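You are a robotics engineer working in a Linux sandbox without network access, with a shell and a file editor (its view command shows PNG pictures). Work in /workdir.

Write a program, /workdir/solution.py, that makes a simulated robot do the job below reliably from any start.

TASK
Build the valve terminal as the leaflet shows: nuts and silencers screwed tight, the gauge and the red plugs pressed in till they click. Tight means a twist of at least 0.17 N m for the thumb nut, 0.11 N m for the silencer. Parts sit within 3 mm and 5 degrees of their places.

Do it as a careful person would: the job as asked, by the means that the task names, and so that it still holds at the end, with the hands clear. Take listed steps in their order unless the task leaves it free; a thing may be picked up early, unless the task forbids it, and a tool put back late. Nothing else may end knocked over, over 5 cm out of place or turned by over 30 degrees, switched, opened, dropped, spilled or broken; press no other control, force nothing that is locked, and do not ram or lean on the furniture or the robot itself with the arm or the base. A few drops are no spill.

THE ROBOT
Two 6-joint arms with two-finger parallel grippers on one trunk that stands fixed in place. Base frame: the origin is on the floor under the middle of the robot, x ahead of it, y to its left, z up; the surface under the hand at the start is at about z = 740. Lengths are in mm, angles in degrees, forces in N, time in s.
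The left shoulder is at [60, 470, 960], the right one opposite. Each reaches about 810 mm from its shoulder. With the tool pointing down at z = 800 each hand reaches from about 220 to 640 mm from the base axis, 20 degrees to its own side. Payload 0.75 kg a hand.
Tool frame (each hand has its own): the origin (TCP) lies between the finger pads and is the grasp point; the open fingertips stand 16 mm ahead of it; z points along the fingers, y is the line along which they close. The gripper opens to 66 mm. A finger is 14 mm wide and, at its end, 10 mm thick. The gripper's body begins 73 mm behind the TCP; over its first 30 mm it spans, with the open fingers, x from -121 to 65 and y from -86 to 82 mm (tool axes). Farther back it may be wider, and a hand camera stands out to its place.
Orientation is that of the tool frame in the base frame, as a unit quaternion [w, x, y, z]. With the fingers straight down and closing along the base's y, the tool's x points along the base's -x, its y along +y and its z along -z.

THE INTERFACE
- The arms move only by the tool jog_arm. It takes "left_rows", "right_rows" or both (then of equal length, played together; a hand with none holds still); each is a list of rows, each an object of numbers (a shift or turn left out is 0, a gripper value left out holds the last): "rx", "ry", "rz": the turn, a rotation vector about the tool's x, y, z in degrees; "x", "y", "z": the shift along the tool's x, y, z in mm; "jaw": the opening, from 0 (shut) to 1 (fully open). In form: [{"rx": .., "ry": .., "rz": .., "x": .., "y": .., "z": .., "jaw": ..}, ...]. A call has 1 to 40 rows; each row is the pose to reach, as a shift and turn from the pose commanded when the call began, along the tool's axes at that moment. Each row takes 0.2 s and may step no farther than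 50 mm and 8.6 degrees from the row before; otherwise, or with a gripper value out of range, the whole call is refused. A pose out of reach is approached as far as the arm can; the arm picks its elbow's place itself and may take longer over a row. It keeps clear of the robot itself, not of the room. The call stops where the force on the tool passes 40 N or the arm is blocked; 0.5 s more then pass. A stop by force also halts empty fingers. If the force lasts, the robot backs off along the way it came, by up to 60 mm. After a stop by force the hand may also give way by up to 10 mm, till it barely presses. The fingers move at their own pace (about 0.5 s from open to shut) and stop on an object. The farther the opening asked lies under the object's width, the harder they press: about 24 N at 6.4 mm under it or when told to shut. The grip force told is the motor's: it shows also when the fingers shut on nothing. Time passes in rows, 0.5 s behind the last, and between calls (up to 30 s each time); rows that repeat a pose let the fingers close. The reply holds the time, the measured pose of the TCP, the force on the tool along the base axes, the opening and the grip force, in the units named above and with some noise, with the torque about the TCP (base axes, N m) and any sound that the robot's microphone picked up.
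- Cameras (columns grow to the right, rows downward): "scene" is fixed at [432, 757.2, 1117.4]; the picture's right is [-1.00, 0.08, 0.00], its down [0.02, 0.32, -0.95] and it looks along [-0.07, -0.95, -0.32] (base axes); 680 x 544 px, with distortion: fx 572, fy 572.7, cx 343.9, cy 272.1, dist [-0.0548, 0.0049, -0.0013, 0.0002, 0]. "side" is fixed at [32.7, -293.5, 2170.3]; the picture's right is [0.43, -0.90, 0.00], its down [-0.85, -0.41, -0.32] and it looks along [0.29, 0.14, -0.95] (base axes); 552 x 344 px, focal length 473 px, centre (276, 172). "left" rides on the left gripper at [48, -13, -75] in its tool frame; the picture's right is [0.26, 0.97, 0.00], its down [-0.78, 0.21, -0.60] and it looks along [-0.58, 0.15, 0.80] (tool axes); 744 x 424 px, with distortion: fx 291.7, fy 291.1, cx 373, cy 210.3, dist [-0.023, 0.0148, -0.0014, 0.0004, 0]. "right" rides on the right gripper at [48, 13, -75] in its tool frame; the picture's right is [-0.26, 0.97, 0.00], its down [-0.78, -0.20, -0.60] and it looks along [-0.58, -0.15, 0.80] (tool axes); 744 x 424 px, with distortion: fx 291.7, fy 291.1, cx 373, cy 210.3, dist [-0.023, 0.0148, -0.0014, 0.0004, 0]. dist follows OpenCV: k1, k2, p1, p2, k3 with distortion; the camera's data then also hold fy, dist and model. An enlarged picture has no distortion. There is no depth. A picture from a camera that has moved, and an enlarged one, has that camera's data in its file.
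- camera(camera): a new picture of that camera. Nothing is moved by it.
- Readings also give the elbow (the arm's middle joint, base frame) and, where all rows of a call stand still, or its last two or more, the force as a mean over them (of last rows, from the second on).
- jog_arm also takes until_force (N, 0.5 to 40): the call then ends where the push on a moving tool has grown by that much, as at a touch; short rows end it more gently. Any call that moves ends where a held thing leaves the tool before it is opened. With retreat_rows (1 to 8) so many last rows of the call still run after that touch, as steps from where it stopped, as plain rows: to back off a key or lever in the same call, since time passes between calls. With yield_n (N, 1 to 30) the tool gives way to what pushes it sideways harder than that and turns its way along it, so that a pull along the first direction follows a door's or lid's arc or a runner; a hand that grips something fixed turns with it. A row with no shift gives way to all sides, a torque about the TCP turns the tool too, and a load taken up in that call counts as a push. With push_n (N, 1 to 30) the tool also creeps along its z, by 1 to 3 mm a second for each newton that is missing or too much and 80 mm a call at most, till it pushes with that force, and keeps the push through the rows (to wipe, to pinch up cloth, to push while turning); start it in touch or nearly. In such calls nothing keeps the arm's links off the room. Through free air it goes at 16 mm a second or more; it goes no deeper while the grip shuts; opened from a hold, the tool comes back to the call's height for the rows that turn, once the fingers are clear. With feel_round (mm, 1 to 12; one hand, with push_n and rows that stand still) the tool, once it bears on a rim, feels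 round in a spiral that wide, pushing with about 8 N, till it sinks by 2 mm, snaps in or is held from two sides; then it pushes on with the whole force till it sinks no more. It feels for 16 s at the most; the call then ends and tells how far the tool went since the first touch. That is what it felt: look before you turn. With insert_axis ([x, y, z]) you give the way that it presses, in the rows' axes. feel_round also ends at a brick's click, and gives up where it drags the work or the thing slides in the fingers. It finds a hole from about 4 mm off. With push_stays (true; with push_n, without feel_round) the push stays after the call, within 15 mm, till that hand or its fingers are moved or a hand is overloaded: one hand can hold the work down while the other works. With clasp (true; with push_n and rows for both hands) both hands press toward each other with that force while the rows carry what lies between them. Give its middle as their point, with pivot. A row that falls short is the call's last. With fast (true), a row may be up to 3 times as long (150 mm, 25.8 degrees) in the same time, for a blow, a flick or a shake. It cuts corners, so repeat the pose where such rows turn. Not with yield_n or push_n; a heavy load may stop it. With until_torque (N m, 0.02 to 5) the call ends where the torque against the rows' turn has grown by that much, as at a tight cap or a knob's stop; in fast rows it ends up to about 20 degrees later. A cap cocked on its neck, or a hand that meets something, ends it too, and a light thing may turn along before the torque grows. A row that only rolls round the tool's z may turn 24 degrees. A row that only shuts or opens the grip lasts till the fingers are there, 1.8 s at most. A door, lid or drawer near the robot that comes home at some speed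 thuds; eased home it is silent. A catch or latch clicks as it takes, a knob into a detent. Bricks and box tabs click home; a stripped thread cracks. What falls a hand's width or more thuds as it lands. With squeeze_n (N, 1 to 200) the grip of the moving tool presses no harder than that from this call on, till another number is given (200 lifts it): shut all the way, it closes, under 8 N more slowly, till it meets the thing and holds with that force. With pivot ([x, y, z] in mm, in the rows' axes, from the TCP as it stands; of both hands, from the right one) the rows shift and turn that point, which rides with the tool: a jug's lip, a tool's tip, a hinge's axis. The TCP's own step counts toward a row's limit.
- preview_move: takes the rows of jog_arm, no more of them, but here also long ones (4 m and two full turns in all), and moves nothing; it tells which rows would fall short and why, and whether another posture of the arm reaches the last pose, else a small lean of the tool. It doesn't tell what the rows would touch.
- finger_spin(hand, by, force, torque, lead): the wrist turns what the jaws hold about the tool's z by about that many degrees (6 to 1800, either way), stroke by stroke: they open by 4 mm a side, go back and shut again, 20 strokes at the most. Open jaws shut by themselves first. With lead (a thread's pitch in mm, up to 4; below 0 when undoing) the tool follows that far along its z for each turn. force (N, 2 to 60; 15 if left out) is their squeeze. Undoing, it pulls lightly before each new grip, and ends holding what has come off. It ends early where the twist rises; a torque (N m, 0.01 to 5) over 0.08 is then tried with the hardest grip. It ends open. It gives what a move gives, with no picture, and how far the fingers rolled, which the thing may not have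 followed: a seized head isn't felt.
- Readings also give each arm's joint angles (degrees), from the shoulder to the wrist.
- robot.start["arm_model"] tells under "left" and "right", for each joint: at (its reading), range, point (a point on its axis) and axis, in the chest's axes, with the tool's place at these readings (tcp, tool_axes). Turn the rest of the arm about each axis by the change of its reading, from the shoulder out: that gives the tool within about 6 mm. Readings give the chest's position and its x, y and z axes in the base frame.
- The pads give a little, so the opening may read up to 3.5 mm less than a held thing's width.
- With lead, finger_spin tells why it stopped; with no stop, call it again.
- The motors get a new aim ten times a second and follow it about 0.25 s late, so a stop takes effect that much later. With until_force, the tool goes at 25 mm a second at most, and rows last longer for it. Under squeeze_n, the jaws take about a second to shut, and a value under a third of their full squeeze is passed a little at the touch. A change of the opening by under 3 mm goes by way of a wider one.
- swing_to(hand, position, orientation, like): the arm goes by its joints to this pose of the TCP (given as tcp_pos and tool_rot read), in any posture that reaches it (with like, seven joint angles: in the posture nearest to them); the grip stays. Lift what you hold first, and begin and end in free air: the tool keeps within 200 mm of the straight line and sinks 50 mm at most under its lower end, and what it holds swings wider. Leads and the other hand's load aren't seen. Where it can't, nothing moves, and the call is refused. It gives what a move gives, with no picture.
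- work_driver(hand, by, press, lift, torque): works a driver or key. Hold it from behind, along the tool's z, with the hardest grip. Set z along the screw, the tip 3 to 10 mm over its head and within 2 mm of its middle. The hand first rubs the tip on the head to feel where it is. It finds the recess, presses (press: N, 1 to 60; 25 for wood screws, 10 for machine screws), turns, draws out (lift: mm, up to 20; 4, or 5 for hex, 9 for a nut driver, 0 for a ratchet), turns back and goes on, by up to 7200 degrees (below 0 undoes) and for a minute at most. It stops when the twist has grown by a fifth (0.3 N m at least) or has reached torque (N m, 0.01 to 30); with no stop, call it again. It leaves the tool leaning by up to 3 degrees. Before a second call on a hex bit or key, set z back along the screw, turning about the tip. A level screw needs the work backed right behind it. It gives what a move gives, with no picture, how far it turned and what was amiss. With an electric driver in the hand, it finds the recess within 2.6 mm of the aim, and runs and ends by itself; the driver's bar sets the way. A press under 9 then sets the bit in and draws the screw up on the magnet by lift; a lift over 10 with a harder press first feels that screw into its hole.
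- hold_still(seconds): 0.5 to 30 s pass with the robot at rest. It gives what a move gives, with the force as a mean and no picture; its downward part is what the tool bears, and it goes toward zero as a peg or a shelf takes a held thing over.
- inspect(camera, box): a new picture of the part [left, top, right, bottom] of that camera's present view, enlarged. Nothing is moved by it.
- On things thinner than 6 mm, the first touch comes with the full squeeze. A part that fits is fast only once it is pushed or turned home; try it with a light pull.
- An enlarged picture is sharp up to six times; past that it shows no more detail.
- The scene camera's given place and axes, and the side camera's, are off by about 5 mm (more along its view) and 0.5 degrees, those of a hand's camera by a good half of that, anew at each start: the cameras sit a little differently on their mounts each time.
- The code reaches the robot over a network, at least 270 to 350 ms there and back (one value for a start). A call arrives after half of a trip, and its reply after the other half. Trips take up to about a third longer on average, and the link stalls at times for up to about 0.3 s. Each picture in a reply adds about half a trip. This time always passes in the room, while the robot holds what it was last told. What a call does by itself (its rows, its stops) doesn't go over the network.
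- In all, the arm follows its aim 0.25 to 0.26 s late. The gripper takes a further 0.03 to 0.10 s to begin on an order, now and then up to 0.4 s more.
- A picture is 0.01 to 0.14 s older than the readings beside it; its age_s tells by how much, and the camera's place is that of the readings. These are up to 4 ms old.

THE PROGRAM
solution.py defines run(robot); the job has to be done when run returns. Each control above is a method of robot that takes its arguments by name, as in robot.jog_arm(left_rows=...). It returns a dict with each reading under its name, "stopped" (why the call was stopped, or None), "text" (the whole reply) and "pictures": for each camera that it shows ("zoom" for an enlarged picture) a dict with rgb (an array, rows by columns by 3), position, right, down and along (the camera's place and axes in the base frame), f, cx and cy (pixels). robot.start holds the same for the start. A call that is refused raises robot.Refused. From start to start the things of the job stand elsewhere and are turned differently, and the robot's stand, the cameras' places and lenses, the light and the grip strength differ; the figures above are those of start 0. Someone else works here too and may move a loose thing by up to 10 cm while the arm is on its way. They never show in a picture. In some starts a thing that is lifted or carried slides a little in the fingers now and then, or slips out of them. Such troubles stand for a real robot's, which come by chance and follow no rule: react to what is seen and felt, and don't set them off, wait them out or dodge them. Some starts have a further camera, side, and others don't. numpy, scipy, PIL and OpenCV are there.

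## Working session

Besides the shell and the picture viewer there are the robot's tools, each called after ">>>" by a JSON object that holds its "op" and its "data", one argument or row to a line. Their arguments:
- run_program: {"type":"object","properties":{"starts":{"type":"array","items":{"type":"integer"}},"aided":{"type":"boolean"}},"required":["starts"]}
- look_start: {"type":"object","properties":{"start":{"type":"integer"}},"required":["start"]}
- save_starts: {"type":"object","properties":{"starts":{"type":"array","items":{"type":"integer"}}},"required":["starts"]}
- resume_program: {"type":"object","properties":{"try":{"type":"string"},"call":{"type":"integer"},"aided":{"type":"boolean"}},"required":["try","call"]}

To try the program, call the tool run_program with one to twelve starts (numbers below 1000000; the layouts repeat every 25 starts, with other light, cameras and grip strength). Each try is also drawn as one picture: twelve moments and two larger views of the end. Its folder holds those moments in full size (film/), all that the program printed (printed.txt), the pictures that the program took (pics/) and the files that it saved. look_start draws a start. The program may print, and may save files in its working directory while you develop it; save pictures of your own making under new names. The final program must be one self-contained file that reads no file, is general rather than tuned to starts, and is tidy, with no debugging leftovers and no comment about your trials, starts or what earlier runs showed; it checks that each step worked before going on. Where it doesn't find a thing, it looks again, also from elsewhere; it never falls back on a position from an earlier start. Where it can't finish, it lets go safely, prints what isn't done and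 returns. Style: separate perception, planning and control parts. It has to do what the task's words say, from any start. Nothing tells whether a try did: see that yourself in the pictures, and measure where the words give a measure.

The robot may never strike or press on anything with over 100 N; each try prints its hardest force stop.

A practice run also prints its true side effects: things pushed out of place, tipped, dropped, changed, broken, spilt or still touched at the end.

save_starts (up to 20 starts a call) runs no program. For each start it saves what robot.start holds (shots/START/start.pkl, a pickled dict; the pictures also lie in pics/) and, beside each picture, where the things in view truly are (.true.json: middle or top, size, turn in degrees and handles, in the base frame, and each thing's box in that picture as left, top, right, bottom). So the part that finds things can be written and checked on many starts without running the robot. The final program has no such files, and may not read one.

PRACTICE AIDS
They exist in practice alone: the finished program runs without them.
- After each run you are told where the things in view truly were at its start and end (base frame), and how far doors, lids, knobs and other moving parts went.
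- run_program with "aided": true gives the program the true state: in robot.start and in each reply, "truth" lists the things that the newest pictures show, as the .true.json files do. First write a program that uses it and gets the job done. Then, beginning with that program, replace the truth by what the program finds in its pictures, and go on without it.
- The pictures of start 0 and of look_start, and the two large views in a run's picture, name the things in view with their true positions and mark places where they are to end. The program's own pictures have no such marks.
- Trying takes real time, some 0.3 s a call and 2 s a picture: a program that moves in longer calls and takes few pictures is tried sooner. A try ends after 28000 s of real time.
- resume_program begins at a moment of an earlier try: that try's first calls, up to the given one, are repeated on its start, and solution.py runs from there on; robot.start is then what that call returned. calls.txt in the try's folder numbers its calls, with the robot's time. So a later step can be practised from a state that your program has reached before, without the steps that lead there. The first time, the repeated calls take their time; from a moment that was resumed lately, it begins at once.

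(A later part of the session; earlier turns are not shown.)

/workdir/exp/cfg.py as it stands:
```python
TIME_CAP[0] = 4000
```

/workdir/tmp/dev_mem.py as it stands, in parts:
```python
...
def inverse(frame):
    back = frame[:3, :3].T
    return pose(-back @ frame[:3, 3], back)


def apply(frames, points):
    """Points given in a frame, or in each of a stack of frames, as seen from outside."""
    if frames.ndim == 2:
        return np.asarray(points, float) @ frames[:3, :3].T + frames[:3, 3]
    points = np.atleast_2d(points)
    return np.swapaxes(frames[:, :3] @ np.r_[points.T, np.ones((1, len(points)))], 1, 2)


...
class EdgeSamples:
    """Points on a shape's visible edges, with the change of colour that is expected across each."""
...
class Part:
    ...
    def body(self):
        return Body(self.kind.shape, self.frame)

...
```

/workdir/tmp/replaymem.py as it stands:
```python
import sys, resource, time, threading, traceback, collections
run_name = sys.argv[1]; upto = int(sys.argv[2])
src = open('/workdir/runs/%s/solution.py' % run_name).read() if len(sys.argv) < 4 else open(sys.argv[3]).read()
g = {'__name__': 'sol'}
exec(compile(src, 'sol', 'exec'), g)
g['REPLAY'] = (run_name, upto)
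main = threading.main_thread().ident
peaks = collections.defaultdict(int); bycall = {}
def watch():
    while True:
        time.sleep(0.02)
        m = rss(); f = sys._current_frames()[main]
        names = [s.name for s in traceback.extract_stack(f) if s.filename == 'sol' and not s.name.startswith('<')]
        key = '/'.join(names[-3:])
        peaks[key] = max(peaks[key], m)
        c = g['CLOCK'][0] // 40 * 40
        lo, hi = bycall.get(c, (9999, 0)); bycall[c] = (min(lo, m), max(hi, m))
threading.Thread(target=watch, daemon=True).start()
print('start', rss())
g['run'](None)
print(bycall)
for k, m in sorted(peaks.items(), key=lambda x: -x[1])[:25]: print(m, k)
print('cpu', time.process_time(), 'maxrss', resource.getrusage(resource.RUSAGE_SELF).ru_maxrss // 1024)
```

```bash
cd /workdir; sed -n 92,252p src/30_fit.py
```

```text
@dataclass
class EdgeSamples:
    """Points on a shape's visible edges, with the change of colour that is expected across each."""
    edge: np.ndarray
    share: np.ndarray
    points: np.ndarray
    pixels: np.ndarray
    normals: np.ndarray
    contrast: np.ndarray

    def pick(self, chosen):
        return EdgeSamples(*(values[chosen] for values in vars(self).values()))


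def sample_edges(picture, body, others, up, step, guard):
    """Samples the body's edges, leaving out what is hidden or lies within `guard` pixels of a nearer thing."""
    shape = body.shape
    edges = shape.facing_edges(inverse(body.frame)[:3, 3])
    ends = apply(body.frame, shape.edge_ends[edges])
    lengths = np.linalg.norm(ends[:, 1] - ends[:, 0], axis=1) * picture.f / np.maximum(ends[..., 2].mean(1), 40)
    along = np.r_[0, np.cumsum(lengths)]
    marks = np.arange(step / 2, along[-1], step)
    which = np.searchsorted(along, marks) - 1
    share = (marks - along[which]) / lengths[which]
    direction = ends[which, 1] - ends[which, 0]
    seen = ends[which, 0] + share[:, None] * direction
    pixels = picture.project(seen)
    tangent = picture.project(seen + 0.1 * unit(direction)) - pixels
    normals = unit(tangent[:, ::-1] * [1, -1])
    samples = EdgeSamples(edges[which], share, apply(inverse(body.frame), seen), pixels, normals, seen)
    samples = samples.pick((seen[:, 2] > 15) & picture.shows(pixels, 4))
    if len(samples.edge) > 1500:
        samples = samples.pick(np.linspace(0, len(samples.edge) - 1, 1500).astype(int))
    count, depth = len(samples.edge), samples.contrast[:, 2]
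    offsets = np.array([-1.0, 1.0, 0.0, -guard, guard])[:, None, None]
    hits = cast_rays([body] + others, picture.rays((samples.pixels + offsets * samples.normals).reshape(-1, 2)))
    colours, doubt = expected_colours(hits, up)
    colours, doubt = colours.reshape(5, count, 3), doubt.reshape(5, count)
    owner, solid, near = hits.body.reshape(5, count), hits.solid.reshape(5, count), hits.depth.reshape(5, count)
    normal = hits.normal.reshape(5, count, 3)
    visible = (near[2] > depth - 0.4) & ((owner[:2] == 0) & (solid[:2] == shape.edge_owner[samples.edge])).any(0)
    visible &= ~((owner[3:] > 0) & (near[3:] < depth - 2 - 3 * guard * depth / picture.f)).any(0)
    alike = np.all(hits.colour[:count] == hits.colour[count:2 * count], axis=1)
    visible &= ~alike | (np.sum(normal[0] * normal[1], 1) < 0.5)
    contrast = colours[1] - colours[0]
    contrast[:, 0] = np.sign(contrast[:, 0]) * np.maximum(np.abs(contrast[:, 0]) - 0.8 * (doubt[0] + doubt[1]), 0)
    contrast[alike | (owner[:2] < 0).any(0)] = 0
    samples.contrast = contrast
    return samples.pick(visible)


def edge_response(picture, samples, pixels, pitch):
    """How strongly the picture shows each sample's edge at pixels (samples x places x 2), from 0 to 1."""
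    across = samples.normals[:, None] * pitch
    change = picture.colours_at(pixels + across, 0.8 * pitch) - picture.colours_at(pixels - across, 0.8 * pitch)
    known = np.linalg.norm(samples.contrast, axis=1) > 10
    signed = np.einsum("npk,nk->np", change, unit(samples.contrast))
    strength = np.where(known[:, None], np.maximum(signed, 0), 0.6 * np.linalg.norm(change, axis=2))
    return strength / (strength + 12)


def find_edges(picture, samples, pitch, reach):
    """The three best edges across each sample: their offsets in pixels and their strengths."""
    offsets = np.arange(-reach - 1, reach + 2) * pitch
    response = edge_response(picture, samples, samples.pixels[:, None] + offsets[:, None] * samples.normals[:, None],
                             pitch)
    before, here, after = response[:, :-2], response[:, 1:-1], response[:, 2:]
    peaks = np.where((here > before) & (here >= after) & (here > 0.17), here, 0)
    places = offsets[1:-1] + pitch * 0.5 * (before - after) / np.minimum(before - 2 * here + after, -1e-6)
    best = np.argsort(-peaks, axis=1)[:, :3]
    strengths = np.take_along_axis(peaks, best, 1)
    return np.where(strengths > 0, np.take_along_axis(places, best, 1), 1e3), strengths


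def edges_shown(picture, samples, frame):
    """For each sample with a clear contrast: whether the picture shows it there when the shape has that pose."""
    samples = samples.pick(np.linalg.norm(samples.contrast, axis=1) > 10)
    if not len(samples.edge):
        return np.zeros(0, bool)
    seen = apply(frame, samples.points)
    across = samples.normals * (1 + 0.4 * picture.f / seen[:, 2:])
    colours = picture.colours_at(picture.project(seen) + np.array([-across, across]), 0.8)
    change = np.sum((colours[1] - colours[0]) * unit(samples.contrast), axis=1)
    return change > 4 + 0.08 * np.linalg.norm(samples.contrast, axis=1)


def best_shift(picture, samples, pitch, reach):
    """The shift of all samples within the picture at which they meet the most edges."""
    samples = samples.pick(np.linspace(0, len(samples.edge) - 1, min(len(samples.edge), 250)).astype(int))
    line = np.arange(-int(reach / pitch), int(reach / pitch) + 1) * pitch
    shifts = np.stack(np.meshgrid(line, line), -1).reshape(-1, 2)
    scores = edge_response(picture, samples, samples.pixels[:, None] + shifts, pitch).mean(0)
    return shifts[np.argmax(scores * (1 - 0.15 * np.sum(shifts ** 2, 1) / reach ** 2))]


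def pixel_jacobian(picture, frame, points, normals):
    """How far points move along their normals in the picture for a twist in the body's frame."""
    seen = apply(frame, points)
    pull = np.c_[normals, -np.sum(normals * seen[:, :2], 1) / seen[:, 2]] * (picture.f / seen[:, 2:])
    pull = pull @ frame[:3, :3]
    return np.c_[pull, np.radians(np.cross(points, pull))]


@dataclass
class Fit:
    """A shape's pose in the camera's frame; `information` is what the pictures alone tell of its twist."""
    frame: np.ndarray
    information: np.ndarray
    support: float
    samples: int


def fit_shape(pictures, shape, guess, prior, others, up, slack):
    """Fits the shape to pictures taken from one place.

    `guess` is its pose in the camera's frame, `prior` the covariance of a twist about that pose, `others`
    are the bodies round it, and `slack` (mm) is how far to the side it is looked for."""
    frame, weight_of_prior = guess, np.linalg.inv(prior)
    distance = max(apply(guess, shape.middle)[2], 60)
    sharpest = max(picture.f for picture in pictures)
    coarse = np.clip(slack * sharpest / distance / 6, 1, max(1, min(shape.radius, 25) * sharpest / distance / 12))
    pitches = [2 ** level for level in range(int(round(np.log2(coarse))), -1, -1)]
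    samples = sample_edges(pictures[0], Body(shape, frame), others, up, 3, 2)
    if len(samples.edge) > 10 and slack * pictures[0].f / distance > 4:
        pitch = max(1, int(pitches[0] * pictures[0].f / sharpest))
        shift = best_shift(pictures[0], samples, pitch, min(slack * pictures[0].f / distance, 25 * pitch))
        frame = moved(frame, np.r_[shift, 0] * np.median(apply(frame, samples.points)[:, 2]) / pictures[0].f)
    for pitch, reach in [(pitches[0], 6)] + [(pitch, 4) for pitch in pitches] + [(1, 3)]:
        found = []
        for picture in pictures:
            own = max(1, int(round(pitch * picture.f / sharpest)))
            samples = sample_edges(picture, Body(shape, frame), others, up, 3, 2 + own * reach / 2)
            if len(samples.edge):
                found.append((picture, samples, own, *find_edges(picture, samples, own, reach)))
        if not found:
            return Fit(guess, np.zeros((6, 6)), 0.0, 0)
        for tolerance in reach * np.array([0.6, 0.45, 0.35, 0.3]):
            information, pull = np.zeros((6, 6)), np.zeros(6)
            for picture, samples, own, offsets, strengths in found:
                now = np.sum((picture.project(apply(frame, samples.points)) - samples.pixels) * samples.normals, 1)
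                misses = offsets - now[:, None]
                scale = np.maximum(tolerance * own, 0.12 * picture.f / distance)
                weights = strengths / (1 + (misses / scale) ** 2) ** 2
                chosen = weights.argmax(1)[:, None]
                miss, weight = np.take_along_axis(misses, chosen, 1)[:, 0], np.take_along_axis(weights, chosen, 1)[:, 0]
                noise = 0.5 * own + 0.1 * picture.f / distance
                weight = weight * min(1.0, 60 / len(miss)) / noise ** 2
                jacobian = pixel_jacobian(picture, frame, samples.points, samples.normals)
                information += jacobian.T @ (jacobian * weight[:, None])
                pull += jacobian.T @ (miss * weight)
            away = pose_twist(inverse(guess) @ frame)
            frame = frame @ twist_pose(np.linalg.solve(information + weight_of_prior, pull - weight_of_prior @ away))
    shown = np.concatenate([edges_shown(picture, samples, frame) for picture, samples, *_ in found])
    return Fit(frame, information, shown.sum() / max(len(shown), 1), len(shown))


def dial_turn(picture, frame):
    """How far a fitted gauge must be turned about its axis to match the green arc on its dial."""
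    ring = circle(ARC_RADIUS, DIAL_HEIGHT, corners=180)
    green = -picture.colours_at(picture.project(apply(frame, ring))[None], 1)[0, :, 1]
    return heading(np.clip((green - np.median(green)) / np.ptp(green) - 0.25, 0, 0.25) @ ring) - ARC_ANGLE
```

```bash
cd /workdir; cat > tmp/ed3.py <<'EOF'
import sys; sys.path.insert(0,'/workdir/tmp'); from sub import sub
sub('30', '''    share: np.ndarray
    points: np.ndarray
''', '''    points: np.ndarray
    depth: np.ndarray
''')
sub('30', 'EdgeSamples(edges[which], share, apply(inverse(body.frame), seen), pixels, normals, seen)',
    'EdgeSamples(edges[which], apply(inverse(body.frame), seen), seen[:, 2], pixels, normals, np.zeros_like(seen))')
sub('30', 'count, depth = len(samples.edge), samples.contrast[:, 2]', 'count, depth = len(samples.edge), samples.depth')
EOF
python3 tmp/ed3.py; ./mk exp/cfg.py; cp solution.py tmp/dev_mem.py
timeout 500 ./py tmp/replaymem.py 033_start321 100000 tmp/dev_mem.py 2>&1 | cut -c1-200 | (head -4; tail -1); ./mkfinal; python3 tmp/lint.py solution.py; cp -r src src_6
```

```text
start 94
The valve terminal is built.
{0: (97, 209), 40: (184, 294), 80: (281, 281), 120: (281, 281), 160: (281, 284), 200: (284, 284), 240: (230, 295), 280: (264, 274), 320: (274, 277), 360: (277, 277), 400: (277, 277), 440: (277, 286), 
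327 forward/_places/about
2755 lines; longest 129
2755 129
```

>>> {"op": "run_program", "data": {
  "starts": [325,326,327,330,331,335,336,337,338,340]
}}

```text
start 325: the program ran to its end; ended at 2152 s after 1169 calls; force stops 0; side effects: none; picture: runs/034_start325/film.png
truly, at the start (base frame, mm): solenoid valve middle [500.0, 168.0, 763.0], turned -135.0 degrees; solenoid valve middle [631.0, 228.0, 763.0], turned 145.0 degrees; blanking block middle [592.0, 78.0, 757.0], turned -179.0 degrees; solenoid valve middle [353.0, 120.0, 763.0], turned 177.0 degrees; solenoid valve middle [286.0, 188.0, 763.0], turned 26.0 degrees; clamp bar middle [512.0, -22.0, 745.0], turned -102.0 degrees; thumb nut middle [567.0, -186.0, 749.0], turned -127.0 degrees; silencer middle [462.0, -319.0, 762.0], turned -109.0 degrees; blanking plug middle [425.0, -581.0, 754.0], turned -32.0 degrees; thumb nut middle [491.0, -255.0, 749.0], turned -67.0 degrees; silencer middle [576.0, -253.0, 762.0], turned -167.0 degrees; blanking plug middle [290.0, -478.0, 754.0], turned -148.0 degrees; pressure gauge middle [464.0, -177.0, 757.0], turned 143.0 degrees
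truly, at the end (base frame, mm): solenoid valve middle [374.0, -116.0, 799.0], turned -91.0 degrees; solenoid valve middle [374.0, -60.0, 799.0], turned -90.0 degrees; blanking block middle [374.0, -88.0, 793.0], turned -89.0 degrees; solenoid valve middle [374.0, -32.0, 799.0], turned -90.0 degrees; solenoid valve middle [374.0, -144.0, 799.0], turned -91.0 degrees; clamp bar middle [363.0, -89.0, 811.0], turned -90.0 degrees; thumb nut middle [364.0, -178.0, 825.0], turned -107.0 degrees; silencer middle [386.0, -228.0, 792.0], turned 28.0 degrees; blanking plug middle [303.0, -88.0, 791.0], turned -29.0 degrees; thumb nut middle [364.0, 2.0, 825.0], turned -166.0 degrees; silencer middle [308.0, -228.0, 792.0], turned -167.0 degrees; blanking plug middle [327.0, -88.0, 791.0], turned -162.0 degrees; pressure gauge middle [347.0, -268.0, 785.0], turned -92.0 degrees; light sensor middle [554.0, 452.0, 770.0], turned -90.0 degrees; reflector middle [609.0, 452.0, 773.0], turned -90.0 degrees; side guide middle [637.0, 526.0, 749.0], turned 0.0 degrees
The valve terminal is built.

start 326: the program ran to its end; ended at 2409 s after 1270 calls; force stops 0; side effects: none; picture: runs/034_start326/film.png
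truly, at the start (base frame, mm): solenoid valve middle [406.0, 170.0, 763.0], turned 66.0 degrees; solenoid valve middle [516.0, 7.0, 763.0], turned -60.0 degrees; blanking block middle [625.0, -11.0, 757.0], turned 170.0 degrees; solenoid valve middle [593.0, 165.0, 763.0], turned -57.0 degrees; solenoid valve middle [559.0, -96.0, 763.0], turned -161.0 degrees; clamp bar middle [669.0, 211.0, 745.0], turned 78.0 degrees; thumb nut middle [302.0, -99.0, 749.0], turned -121.0 degrees; silencer middle [506.0, -249.0, 762.0], turned 16.0 degrees; blanking plug middle [503.0, -71.0, 754.0], turned 71.0 degrees; thumb nut middle [348.0, -342.0, 749.0], turned -75.0 degrees; silencer middle [371.0, -435.0, 762.0], turned 120.0 degrees; blanking plug middle [524.0, -295.0, 754.0], turned 133.0 degrees; pressure gauge middle [550.0, -463.0, 757.0], turned 124.0 degrees; light sensor middle [604.0, 502.0, 770.0], turned -90.0 degrees; reflector middle [659.0, 502.0, 773.0], turned -90.0 degrees; side guide middle [687.0, 576.0, 749.0], turned 0.0 degrees
truly, at the end (base frame, mm): solenoid valve middle [424.0, 18.0, 799.0], turned -90.0 degrees; solenoid valve middle [424.0, -10.0, 799.0], turned -90.0 degrees; blanking block middle [424.0, -38.0, 793.0], turned -90.0 degrees; solenoid valve middle [424.0, -66.0, 799.0], turned -91.0 degrees; solenoid valve middle [424.0, -94.0, 799.0], turned -90.0 degrees; clamp bar middle [413.0, -38.0, 811.0], turned 90.0 degrees; thumb nut middle [414.0, 52.0, 825.0], turned 87.0 degrees; silencer middle [436.0, -178.0, 792.0], turned 157.0 degrees; blanking plug middle [353.0, -38.0, 791.0], turned 88.0 degrees; thumb nut middle [414.0, -128.0, 825.0], turned 48.0 degrees; silencer middle [358.0, -178.0, 792.0], turned 147.0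 degrees; blanking plug middle [377.0, -38.0, 791.0], turned 104.0 degrees; pressure gauge middle [397.0, -218.0, 785.0], turned -90.0 degrees; light sensor middle [604.0, 502.0, 770.0], turned -90.0 degrees; reflector middle [659.0, 502.0, 773.0], turned -90.0 degrees
Trouble with the clamp bar over the studs: the fingers did not shut on the clamp bar as they should.
The valve terminal is built.

start 327: the program ran to its end; ended at 2572 s after 1423 calls; force stops 0; side effects: none; picture: runs/034_start327/film.png
truly, at the start (base frame, mm): solenoid valve middle [533.0, 73.0, 763.0], turned 125.0 degrees; solenoid valve middle [503.0, 144.0, 763.0], turned -2.0 degrees; blanking block middle [657.0, 217.0, 757.0], turned 28.0 degrees; solenoid valve middle [475.0, 288.0, 763.0], turned 27.0 degrees; solenoid valve middle [336.0, 222.0, 763.0], turned -159.0 degrees; clamp bar middle [639.0, 60.0, 745.0], turned -95.0 degrees; thumb nut middle [507.0, -47.0, 749.0], turned -67.0 degrees; silencer middle [639.0, -186.0, 762.0], turned -101.0 degrees; blanking plug middle [456.0, -462.0, 746.0], turned -10.0 degrees; thumb nut middle [544.0, -195.0, 749.0], turned 140.0 degrees; silencer middle [557.0, -93.0, 762.0], turned -51.0 degrees; blanking plug middle [510.0, -482.0, 754.0], turned -113.0 degrees; pressure gauge middle [335.0, -322.0, 757.0], turned -26.0 degrees
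truly, at the end (base frame, mm): solenoid valve middle [424.0, -66.0, 799.0], turned -90.0 degrees; solenoid valve middle [424.0, -10.0, 799.0], turned -89.0 degrees; blanking block middle [424.0, -38.0, 793.0], turned -90.0 degrees; solenoid valve middle [424.0, 18.0, 799.0], turned -91.0 degrees; solenoid valve middle [424.0, -94.0, 799.0], turned -89.0 degrees; clamp bar middle [413.0, -38.0, 811.0], turned -90.0 degrees; thumb nut middle [414.0, -128.0, 825.0], turned -89.0 degrees; silencer middle [358.0, -178.0, 792.0], turned -83.0 degrees; blanking plug middle [353.0, -38.0, 791.0], turned 18.0 degrees; thumb nut middle [414.0, 52.0, 825.0], turned 23.0 degrees; silencer middle [436.0, -178.0, 792.0], turned 84.0 degrees; blanking plug middle [377.0, -38.0, 791.0], turned -127.0 degrees; pressure gauge middle [397.0, -218.0, 785.0], turned -91.0 degrees; light sensor middle [604.0, 502.0, 770.0], turned -90.0 degrees; reflector middle [659.0, 502.0, 773.0], turned -90.0 degrees
The valve terminal is built.

start 330: the program ran to its end; ended at 2617 s after 1383 calls; force stops 0; side effects: none; picture: runs/034_start330/film.png
truly, at the start (base frame, mm): solenoid valve middle [331.0, 195.0, 763.0], turned -38.0 degrees; solenoid valve middle [342.0, 111.0, 763.0], turned 154.0 degrees; blanking block middle [536.0, 244.0, 757.0], turned -44.0 degrees; solenoid valve middle [634.0, 159.0, 763.0], turned -96.0 degrees; solenoid valve middle [469.0, 123.0, 763.0], turned 155.0 degrees; clamp bar middle [523.0, -90.0, 745.0], turned 122.0 degrees; thumb nut middle [281.0, -397.0, 749.0], turned -73.0 degrees; silencer middle [428.0, -363.0, 762.0], turned 105.0 degrees; blanking plug middle [363.0, -521.0, 754.0], turned -117.0 degrees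; thumb nut middle [516.0, -232.0, 749.0], turned 77.0 degrees; silencer middle [267.0, -281.0, 762.0], turned -65.0 degrees; blanking plug middle [385.0, -339.0, 754.0], turned -97.0 degrees; pressure gauge middle [285.0, -486.0, 757.0], turned 177.0 degrees
truly, at the end (base frame, mm): solenoid valve middle [374.0, -32.0, 799.0], turned -90.0 degrees; solenoid valve middle [374.0, -60.0, 799.0], turned -90.0 degrees; blanking block middle [374.0, -88.0, 793.0], turned -90.0 degrees; solenoid valve middle [374.0, -116.0, 799.0], turned -90.0 degrees; solenoid valve middle [374.0, -144.0, 799.0], turned -90.0 degrees; clamp bar middle [364.0, -88.0, 811.0], turned 90.0 degrees; thumb nut middle [364.0, -178.0, 825.0], turned -142.0 degrees; silencer middle [308.0, -228.0, 792.0], turned 66.0 degrees; blanking plug middle [303.0, -88.0, 791.0], turned -160.0 degrees; thumb nut middle [364.0, 2.0, 825.0], turned 79.0 degrees; silencer middle [386.0, -228.0, 792.0], turned 86.0 degrees; blanking plug middle [327.0, -88.0, 791.0], turned -46.0 degrees; pressure gauge middle [347.0, -268.0, 785.0], turned -91.0 degrees; light sensor middle [554.0, 452.0, 770.0], turned -90.0 degrees; reflector middle [609.0, 452.0, 773.0], turned -90.0 degrees; side guide middle [637.0, 526.0, 749.0], turned 0.0 degrees
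Trouble with the clamp bar over the studs: the right arm did not get where it should (stopped in row 7 (right hand): the held thing left the tool; the commanded pose is now the measured one).
Trouble with the clamp bar over the studs: the right arm did not get where it should (stopped in row 7 (right hand): the held thing left the tool; the commanded pose is now the measured one).
The valve terminal is built.

start 331: the program ran to its end; ended at 2378 s after 1282 calls; force stops 0; side effects: none; picture: runs/034_start331/film.png
truly, at the start (base frame, mm): solenoid valve middle [412.0, 256.0, 763.0], turned 119.0 degrees; solenoid valve middle [380.0, 175.0, 763.0], turned -122.0 degrees; blanking block middle [311.0, 176.0, 757.0], turned 178.0 degrees; solenoid valve middle [570.0, 180.0, 763.0], turned 41.0 degrees; solenoid valve middle [508.0, -38.0, 763.0], turned -129.0 degrees; clamp bar middle [576.0, 8.0, 745.0], turned -99.0 degrees; thumb nut middle [510.0, -97.0, 749.0], turned 91.0 degrees; silencer middle [690.0, -256.0, 762.0], turned -45.0 degrees; blanking plug middle [577.0, -513.0, 754.0], turned -43.0 degrees; thumb nut middle [647.0, -347.0, 749.0], turned 18.0 degrees; silencer middle [501.0, -221.0, 762.0], turned 44.0 degrees; blanking plug middle [552.0, -209.0, 754.0], turned -31.0 degrees; pressure gauge middle [334.0, -383.0, 757.0], turned 80.0 degrees; leaflet middle [764.0, 43.0, 873.0], turned -78.0 degrees
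truly, at the end (base frame, mm): solenoid valve middle [424.0, 18.0, 799.0], turned -91.0 degrees; solenoid valve middle [424.0, -10.0, 799.0], turned -89.0 degrees; blanking block middle [424.0, -38.0, 793.0], turned -90.0 degrees; solenoid valve middle [424.0, -66.0, 799.0], turned -90.0 degrees; solenoid valve middle [424.0, -94.0, 799.0], turned -91.0 degrees; clamp bar middle [414.0, -39.0, 811.0], turned -90.0 degrees; thumb nut middle [414.0, -128.0, 825.0], turned 158.0 degrees; silencer middle [358.0, -178.0, 792.0], turned -42.0 degrees; blanking plug middle [377.0, -38.0, 791.0], turned -56.0 degrees; thumb nut middle [414.0, 52.0, 825.0], turned -18.0 degrees; silencer middle [436.0, -178.0, 792.0], turned 167.0 degrees; blanking plug middle [353.0, -38.0, 791.0], turned -43.0 degrees; pressure gauge middle [397.0, -218.0, 785.0], turned -91.0 degrees; light sensor middle [604.0, 502.0, 770.0], turned -90.0 degrees; reflector middle [659.0, 502.0, 773.0], turned -90.0 degrees
The valve terminal is built.

start 335: the program ran to its end; ended at 3009 s after 1582 calls; force stops 0; side effects: none; picture: runs/034_start335/film.png
truly, at the start (base frame, mm): solenoid valve middle [704.0, 229.0, 763.0], turned 60.0 degrees; solenoid valve middle [312.0, -3.0, 763.0], turned -29.0 degrees; blanking block middle [513.0, -26.0, 757.0], turned 173.0 degrees; solenoid valve middle [550.0, 137.0, 763.0], turned 127.0 degrees; solenoid valve middle [439.0, 165.0, 763.0], turned 66.0 degrees; clamp bar middle [562.0, -42.0, 745.0], turned 94.0 degrees; thumb nut middle [625.0, -409.0, 749.0], turned -172.0 degrees; silencer middle [659.0, -206.0, 762.0], turned 116.0 degrees; blanking plug middle [360.0, -257.0, 754.0], turned 95.0 degrees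; thumb nut middle [336.0, -420.0, 749.0], turned -85.0 degrees; silencer middle [559.0, -293.0, 762.0], turned -82.0 degrees; blanking plug middle [354.0, -360.0, 754.0], turned -102.0 degrees; pressure gauge middle [549.0, -214.0, 757.0], turned 41.0 degrees
truly, at the end (base frame, mm): solenoid valve middle [424.0, -66.0, 799.0], turned -91.0 degrees; solenoid valve middle [424.0, -10.0, 799.0], turned -90.0 degrees; blanking block middle [424.0, -38.0, 793.0], turned -90.0 degrees; solenoid valve middle [424.0, 18.0, 799.0], turned -90.0 degrees; solenoid valve middle [424.0, -94.0, 799.0], turned -91.0 degrees; clamp bar middle [414.0, -38.0, 811.0], turned 90.0 degrees; thumb nut middle [414.0, 52.0, 825.0], turned 148.0 degrees; silencer middle [358.0, -178.0, 792.0], turned 90.0 degrees; blanking plug middle [353.0, -38.0, 791.0], turned -68.0 degrees; thumb nut middle [414.0, -128.0, 825.0], turned 55.0 degrees; silencer middle [436.0, -178.0, 792.0], turned 43.0 degrees; blanking plug middle [377.0, -38.0, 791.0], turned -132.0 degrees; pressure gauge middle [397.0, -218.0, 785.0], turned -90.0 degrees; light sensor middle [604.0, 502.0, 770.0], turned -90.0 degrees; reflector middle [659.0, 502.0, 773.0], turned -90.0 degrees
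The valve terminal is built.

start 336: the program ran to its end; ended at 2332 s after 1273 calls; force stops 0; side effects: none; picture: runs/034_start336/film.png
truly, at the start (base frame, mm): solenoid valve middle [381.0, 223.0, 763.0], turned -23.0 degrees; solenoid valve middle [520.0, 175.0, 763.0], turned 55.0 degrees; blanking block middle [487.0, 258.0, 757.0], turned 37.0 degrees; solenoid valve middle [607.0, 136.0, 763.0], turned 15.0 degrees; solenoid valve middle [722.0, 211.0, 763.0], turned 165.0 degrees; clamp bar middle [582.0, -67.0, 745.0], turned 118.0 degrees; thumb nut middle [464.0, -471.0, 749.0], turned -79.0 degrees; silencer middle [626.0, -213.0, 762.0], turned -119.0 degrees; blanking plug middle [549.0, -267.0, 754.0], turned -18.0 degrees; thumb nut middle [327.0, -172.0, 750.0], turned -112.0 degrees; silencer middle [337.0, -377.0, 762.0], turned 101.0 degrees; blanking plug middle [629.0, -307.0, 754.0], turned -29.0 degrees; pressure gauge middle [382.0, -465.0, 757.0], turned 120.0 degrees
truly, at the end (base frame, mm): solenoid valve middle [423.0, 19.0, 799.0], turned -90.0 degrees; solenoid valve middle [424.0, -10.0, 799.0], turned -89.0 degrees; blanking block middle [424.0, -38.0, 793.0], turned -90.0 degrees; solenoid valve middle [424.0, -66.0, 799.0], turned -90.0 degrees; solenoid valve middle [424.0, -94.0, 799.0], turned -89.0 degrees; clamp bar middle [414.0, -38.0, 811.0], turned 90.0 degrees; thumb nut middle [414.0, 52.0, 825.0], turned -37.0 degrees; silencer middle [358.0, -178.0, 792.0], turned -103.0 degrees; blanking plug middle [377.0, -38.0, 791.0], turned -32.0 degrees; thumb nut middle [414.0, -128.0, 825.0], turned -77.0 degrees; silencer middle [436.0, -178.0, 792.0], turned -56.0 degrees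; blanking plug middle [353.0, -38.0, 791.0], turned -57.0 degrees; pressure gauge middle [397.0, -218.0, 785.0], turned -91.0 degrees; light sensor middle [603.0, 502.0, 770.0], turned -90.0 degrees; reflector middle [659.0, 502.0, 773.0], turned -90.0 degrees
Trouble with the clamp bar over the studs: the right arm did not get where it should (stopped (right hand): the held thing left the tool; the commanded pose is now the measured one).
The valve terminal is built.

start 337: the program ran to its end; ended at 2513 s after 1333 calls; force stops 0; side effects: none; picture: runs/034_start337/film.png
truly, at the start (base frame, mm): solenoid valve middle [462.0, 115.0, 763.0], turned 174.0 degrees; solenoid valve middle [321.0, -62.0, 763.0], turned -176.0 degrees; blanking block middle [401.0, 178.0, 757.0], turned 143.0 degrees; solenoid valve middle [552.0, 202.0, 763.0], turned 68.0 degrees; solenoid valve middle [638.0, 145.0, 763.0], turned 171.0 degrees; clamp bar middle [570.0, 32.0, 745.0], turned -89.0 degrees; thumb nut middle [522.0, -246.0, 749.0], turned 10.0 degrees; silencer middle [514.0, -164.0, 762.0], turned -177.0 degrees; blanking plug middle [613.0, -515.0, 754.0], turned 132.0 degrees; thumb nut middle [535.0, -118.0, 749.0], turned 98.0 degrees; silencer middle [597.0, -360.0, 762.0], turned 163.0 degrees; blanking plug middle [559.0, -247.0, 754.0], turned 166.0 degrees; pressure gauge middle [491.0, -319.0, 758.0], turned 89.0 degrees
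truly, at the end (base frame, mm): solenoid valve middle [424.0, -116.0, 799.0], turned -92.0 degrees; solenoid valve middle [425.0, -60.0, 799.0], turned -91.0 degrees; blanking block middle [425.0, -88.0, 793.0], turned -90.0 degrees; solenoid valve middle [424.0, -32.0, 799.0], turned -91.0 degrees; solenoid valve middle [425.0, -143.0, 799.0], turned -90.0 degrees; clamp bar middle [414.0, -89.0, 811.0], turned 90.0 degrees; thumb nut middle [414.0, 2.0, 825.0], turned -6.0 degrees; silencer middle [436.0, -228.0, 792.0], turned -49.0 degrees; blanking plug middle [353.0, -88.0, 791.0], turned 131.0 degrees; thumb nut middle [414.0, -178.0, 825.0], turned 128.0 degrees; silencer middle [358.0, -228.0, 792.0], turned 164.0 degrees; blanking plug middle [377.0, -88.0, 791.0], turned 138.0 degrees; pressure gauge middle [397.0, -268.0, 785.0], turned -91.0 degrees
The valve terminal is built.

start 338: the program ran to its end; ended at 2665 s after 1392 calls; force stops 0; side effects: none; picture: runs/034_start338/film.png
truly, at the start (base frame, mm): solenoid valve middle [505.0, -73.0, 763.0], turned 144.0 degrees; solenoid valve middle [382.0, 137.0, 763.0], turned 120.0 degrees; blanking block middle [345.0, 217.0, 757.0], turned -25.0 degrees; solenoid valve middle [651.0, 183.0, 763.0], turned -133.0 degrees; solenoid valve middle [472.0, 117.0, 763.0], turned -65.0 degrees; clamp bar middle [600.0, -30.0, 745.0], turned 85.0 degrees; thumb nut middle [636.0, -350.0, 749.0], turned -175.0 degrees; silencer middle [654.0, -499.0, 762.0], turned -139.0 degrees; blanking plug middle [495.0, -143.0, 754.0], turned -150.0 degrees; thumb nut middle [636.0, -257.0, 749.0], turned 118.0 degrees; silencer middle [342.0, -385.0, 762.0], turned -70.0 degrees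; blanking plug middle [494.0, -171.0, 746.0], turned 105.0 degrees; pressure gauge middle [541.0, -302.0, 757.0], turned -101.0 degrees; leaflet middle [779.0, -242.0, 873.0], turned -90.0 degrees
truly, at the end (base frame, mm): solenoid valve middle [424.0, -32.0, 799.0], turned -91.0 degrees; solenoid valve middle [424.0, -60.0, 799.0], turned -91.0 degrees; blanking block middle [424.0, -88.0, 793.0], turned -90.0 degrees; solenoid valve middle [424.0, -116.0, 799.0], turned -90.0 degrees; solenoid valve middle [424.0, -144.0, 799.0], turned -90.0 degrees; clamp bar middle [413.0, -88.0, 811.0], turned 90.0 degrees; thumb nut middle [414.0, 2.0, 825.0], turned 84.0 degrees; silencer middle [358.0, -228.0, 792.0], turned -95.0 degrees; blanking plug middle [377.0, -88.0, 791.0], turned -147.0 degrees; thumb nut middle [414.0, -178.0, 825.0], turned -139.0 degrees; silencer middle [436.0, -228.0, 792.0], turned 68.0 degrees; blanking plug middle [353.0, -88.0, 791.0], turned 179.0 degrees; pressure gauge middle [397.0, -268.0, 785.0], turned -91.0 degrees; light sensor middle [604.0, 452.0, 770.0], turned -90.0 degrees; reflector middle [659.0, 452.0, 773.0], turned -90.0 degrees
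The valve terminal is built.

start 340: the program ran to its end; ended at 3019 s after 1533 calls; force stops 0; side effects: none; picture: runs/034_start340/film.png
truly, at the start (base frame, mm): solenoid valve middle [432.0, 207.0, 763.0], turned -169.0 degrees; solenoid valve middle [571.0, -83.0, 763.0], turned 97.0 degrees; blanking block middle [491.0, -96.0, 757.0], turned 177.0 degrees; solenoid valve middle [538.0, 255.0, 763.0], turned -74.0 degrees; solenoid valve middle [536.0, 134.0, 763.0], turned -116.0 degrees; clamp bar middle [608.0, 76.0, 745.0], turned 79.0 degrees; thumb nut middle [527.0, -14.0, 749.0], turned 135.0 degrees; silencer middle [325.0, -373.0, 762.0], turned -84.0 degrees; blanking plug middle [590.0, -141.0, 754.0], turned 140.0 degrees; thumb nut middle [409.0, -497.0, 749.0], turned 46.0 degrees; silencer middle [492.0, -502.0, 762.0], turned 131.0 degrees; blanking plug middle [549.0, -149.0, 754.0], turned 23.0 degrees; pressure gauge middle [567.0, -281.0, 757.0], turned 36.0 degrees
truly, at the end (base frame, mm): solenoid valve middle [424.0, -66.0, 799.0], turned -89.0 degrees; solenoid valve middle [424.0, -10.0, 799.0], turned -91.0 degrees; blanking block middle [424.0, -38.0, 793.0], turned -90.0 degrees; solenoid valve middle [424.0, 18.0, 799.0], turned -90.0 degrees; solenoid valve middle [424.0, -94.0, 799.0], turned -89.0 degrees; clamp bar middle [414.0, -38.0, 811.0], turned 90.0 degrees; thumb nut middle [414.0, -128.0, 825.0], turned -167.0 degrees; silencer middle [436.0, -178.0, 792.0], turned 120.0 degrees; blanking plug middle [353.0, -38.0, 791.0], turned 122.0 degrees; thumb nut middle [414.0, 52.0, 825.0], turned -126.0 degrees; silencer middle [358.0, -178.0, 792.0], turned 153.0 degrees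; blanking plug middle [377.0, -38.0, 791.0], turned -9.0 degrees; pressure gauge middle [397.0, -218.0, 785.0], turned -91.0 degrees; light sensor middle [604.0, 502.0, 770.0], turned -90.0 degrees; reflector middle [659.0, 502.0, 773.0], turned -90.0 degrees
Trouble with the gauge in its port: the fingers did not shut on the gauge as they should.
The valve terminal is built.
```

```bash
cd /workdir; cp solution.py final_v1.py; ls runs/034_start325/film; cat > tmp/ends.py <<'EOF'
import sys, glob, cv2, numpy as np, json, os
out = []
for d in sorted(glob.glob('/workdir/runs/%s_start*' % sys.argv[1])):
    pics = sorted(glob.glob(d + '/pics/*_right.png') + glob.glob(d + '/pics/*_left.png'), key=lambda p: int(os.path.basename(p).split('_')[0]))
    im = cv2.imread(pics[-1])[:330, 130:630].copy()
    cv2.putText(im, d.split('start')[-1], (5, 22), 0, 0.8, (0, 255, 255), 2); out.append(im)
while len(out) % 3: out.append(0 * out[0])
cv2.imwrite(sys.argv[2], np.vstack([np.hstack(out[i:i + 3]) for i in range(0, len(out), 3)]))
EOF
./py tmp/ends.py 034 tmp/ends034.png; for r in 303 304 307 308 309 314 316 318 320 321 322; do echo -n "$r: "; grep -B30 " TIGHT " runs/033_start$r/notes.txt | grep -E "wrench| TIGHT " | grep -B1 " TIGHT " | grep wrench | sed 's/.*wrench *\(\[[^]]*\]\) \([0-9.]*\).*/\1 f\2/' | tr -s ' ' | tr '\n' ' '; echo; done
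```

```text
00_0s.png
01_58s.png
02_98s.png
03_216s.png
04_349s.png
05_543s.png
06_742s.png
07_1018s.png
08_1253s.png
09_1555s.png
10_1829s.png
11_2152s.png
303: [0.27 0.16 0.11 0.2 0.34] f0.05 [0.28 0.36] f0.06 [0.17 0.17 0.23 0.14 0.18 0.14 0.32] f0.07 [0.13 0.11 0.05 0.19 0.24] f0.07 
304: [0.19 0.28 0.3 ] f0.04 [0.14 0.19 0.23 0.24 0.25 0.29] f0.07 [0.15 0.2 0.32] f0.07 [0.21 0.26] f0.07 
307: [0.19 0.2 0.16 0.19 0.27 0.28] f0.06 [0.23 0.28 0.34] f0.07 [0.23 0.26] f0.07 [0.28 0.27] f0.07 
308: [0.26 0.26] f0.06 [0.22 0.25 0.3 0.33] f0.06 [0.17 0.15 0.21 0.14 0.19 0.17 0.21] f0.07 [0.24 0.19 0.2 ] f0.07 
309: [0.37 0.4 ] f0.07 [0.26 0.27] f0.04 [0.27 0.09 0.2 ] f0.07 [0.26 0.29] f0.07 
314: [0.09 0.17 0.19 0.16 0.28 0.29] f0.06 [0.26 0.39] f0.07 [0.18 0.17 0.09 0.13 0.19 0.24] f0.06 [0.2 0.23] f0.06 
316: [0.22 0.31 0.22 0.23 0.37] f0.07 [0.1 0.21 0.29 0.45] f0.04 [0.16 0.23 0.37] f0.04 [0.28 0.16 0.06 0.17 0.25] f0.04 
318: [0.16 0.12 0.33 0.42] f0.04 [0.25 0.23 0.38] f0.04 [0.23 0.2 ] f0.04 [0.1 0.29 0.3 ] f0.04 
320: [0.22 0.13 0.05 0.2 0.3 0.35] f0.06 [0.16 0.14 0.27 0.37] f0.05 [0.13 0.06 0.15 0.22 0.31] f0.05 [0.09 0.12 0.22 0.1 0.09 0.15 0.25] f0.05 
321: [0.18 0.17 0.24 0.34 0.39] f0.07 [0.11 0.27 0.34] f0.07 [0.12 0.29 0.28] f0.05 [0.21 0.31] f0.05 
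322: [0.11 0.27 0.43] f0.04 [0.1 0.25 0.28 0.25 0.27] f0.04 [0.22 0.2 ] f0.04 [0.14 0.12 0.29 0.2 ] f0.04 
```

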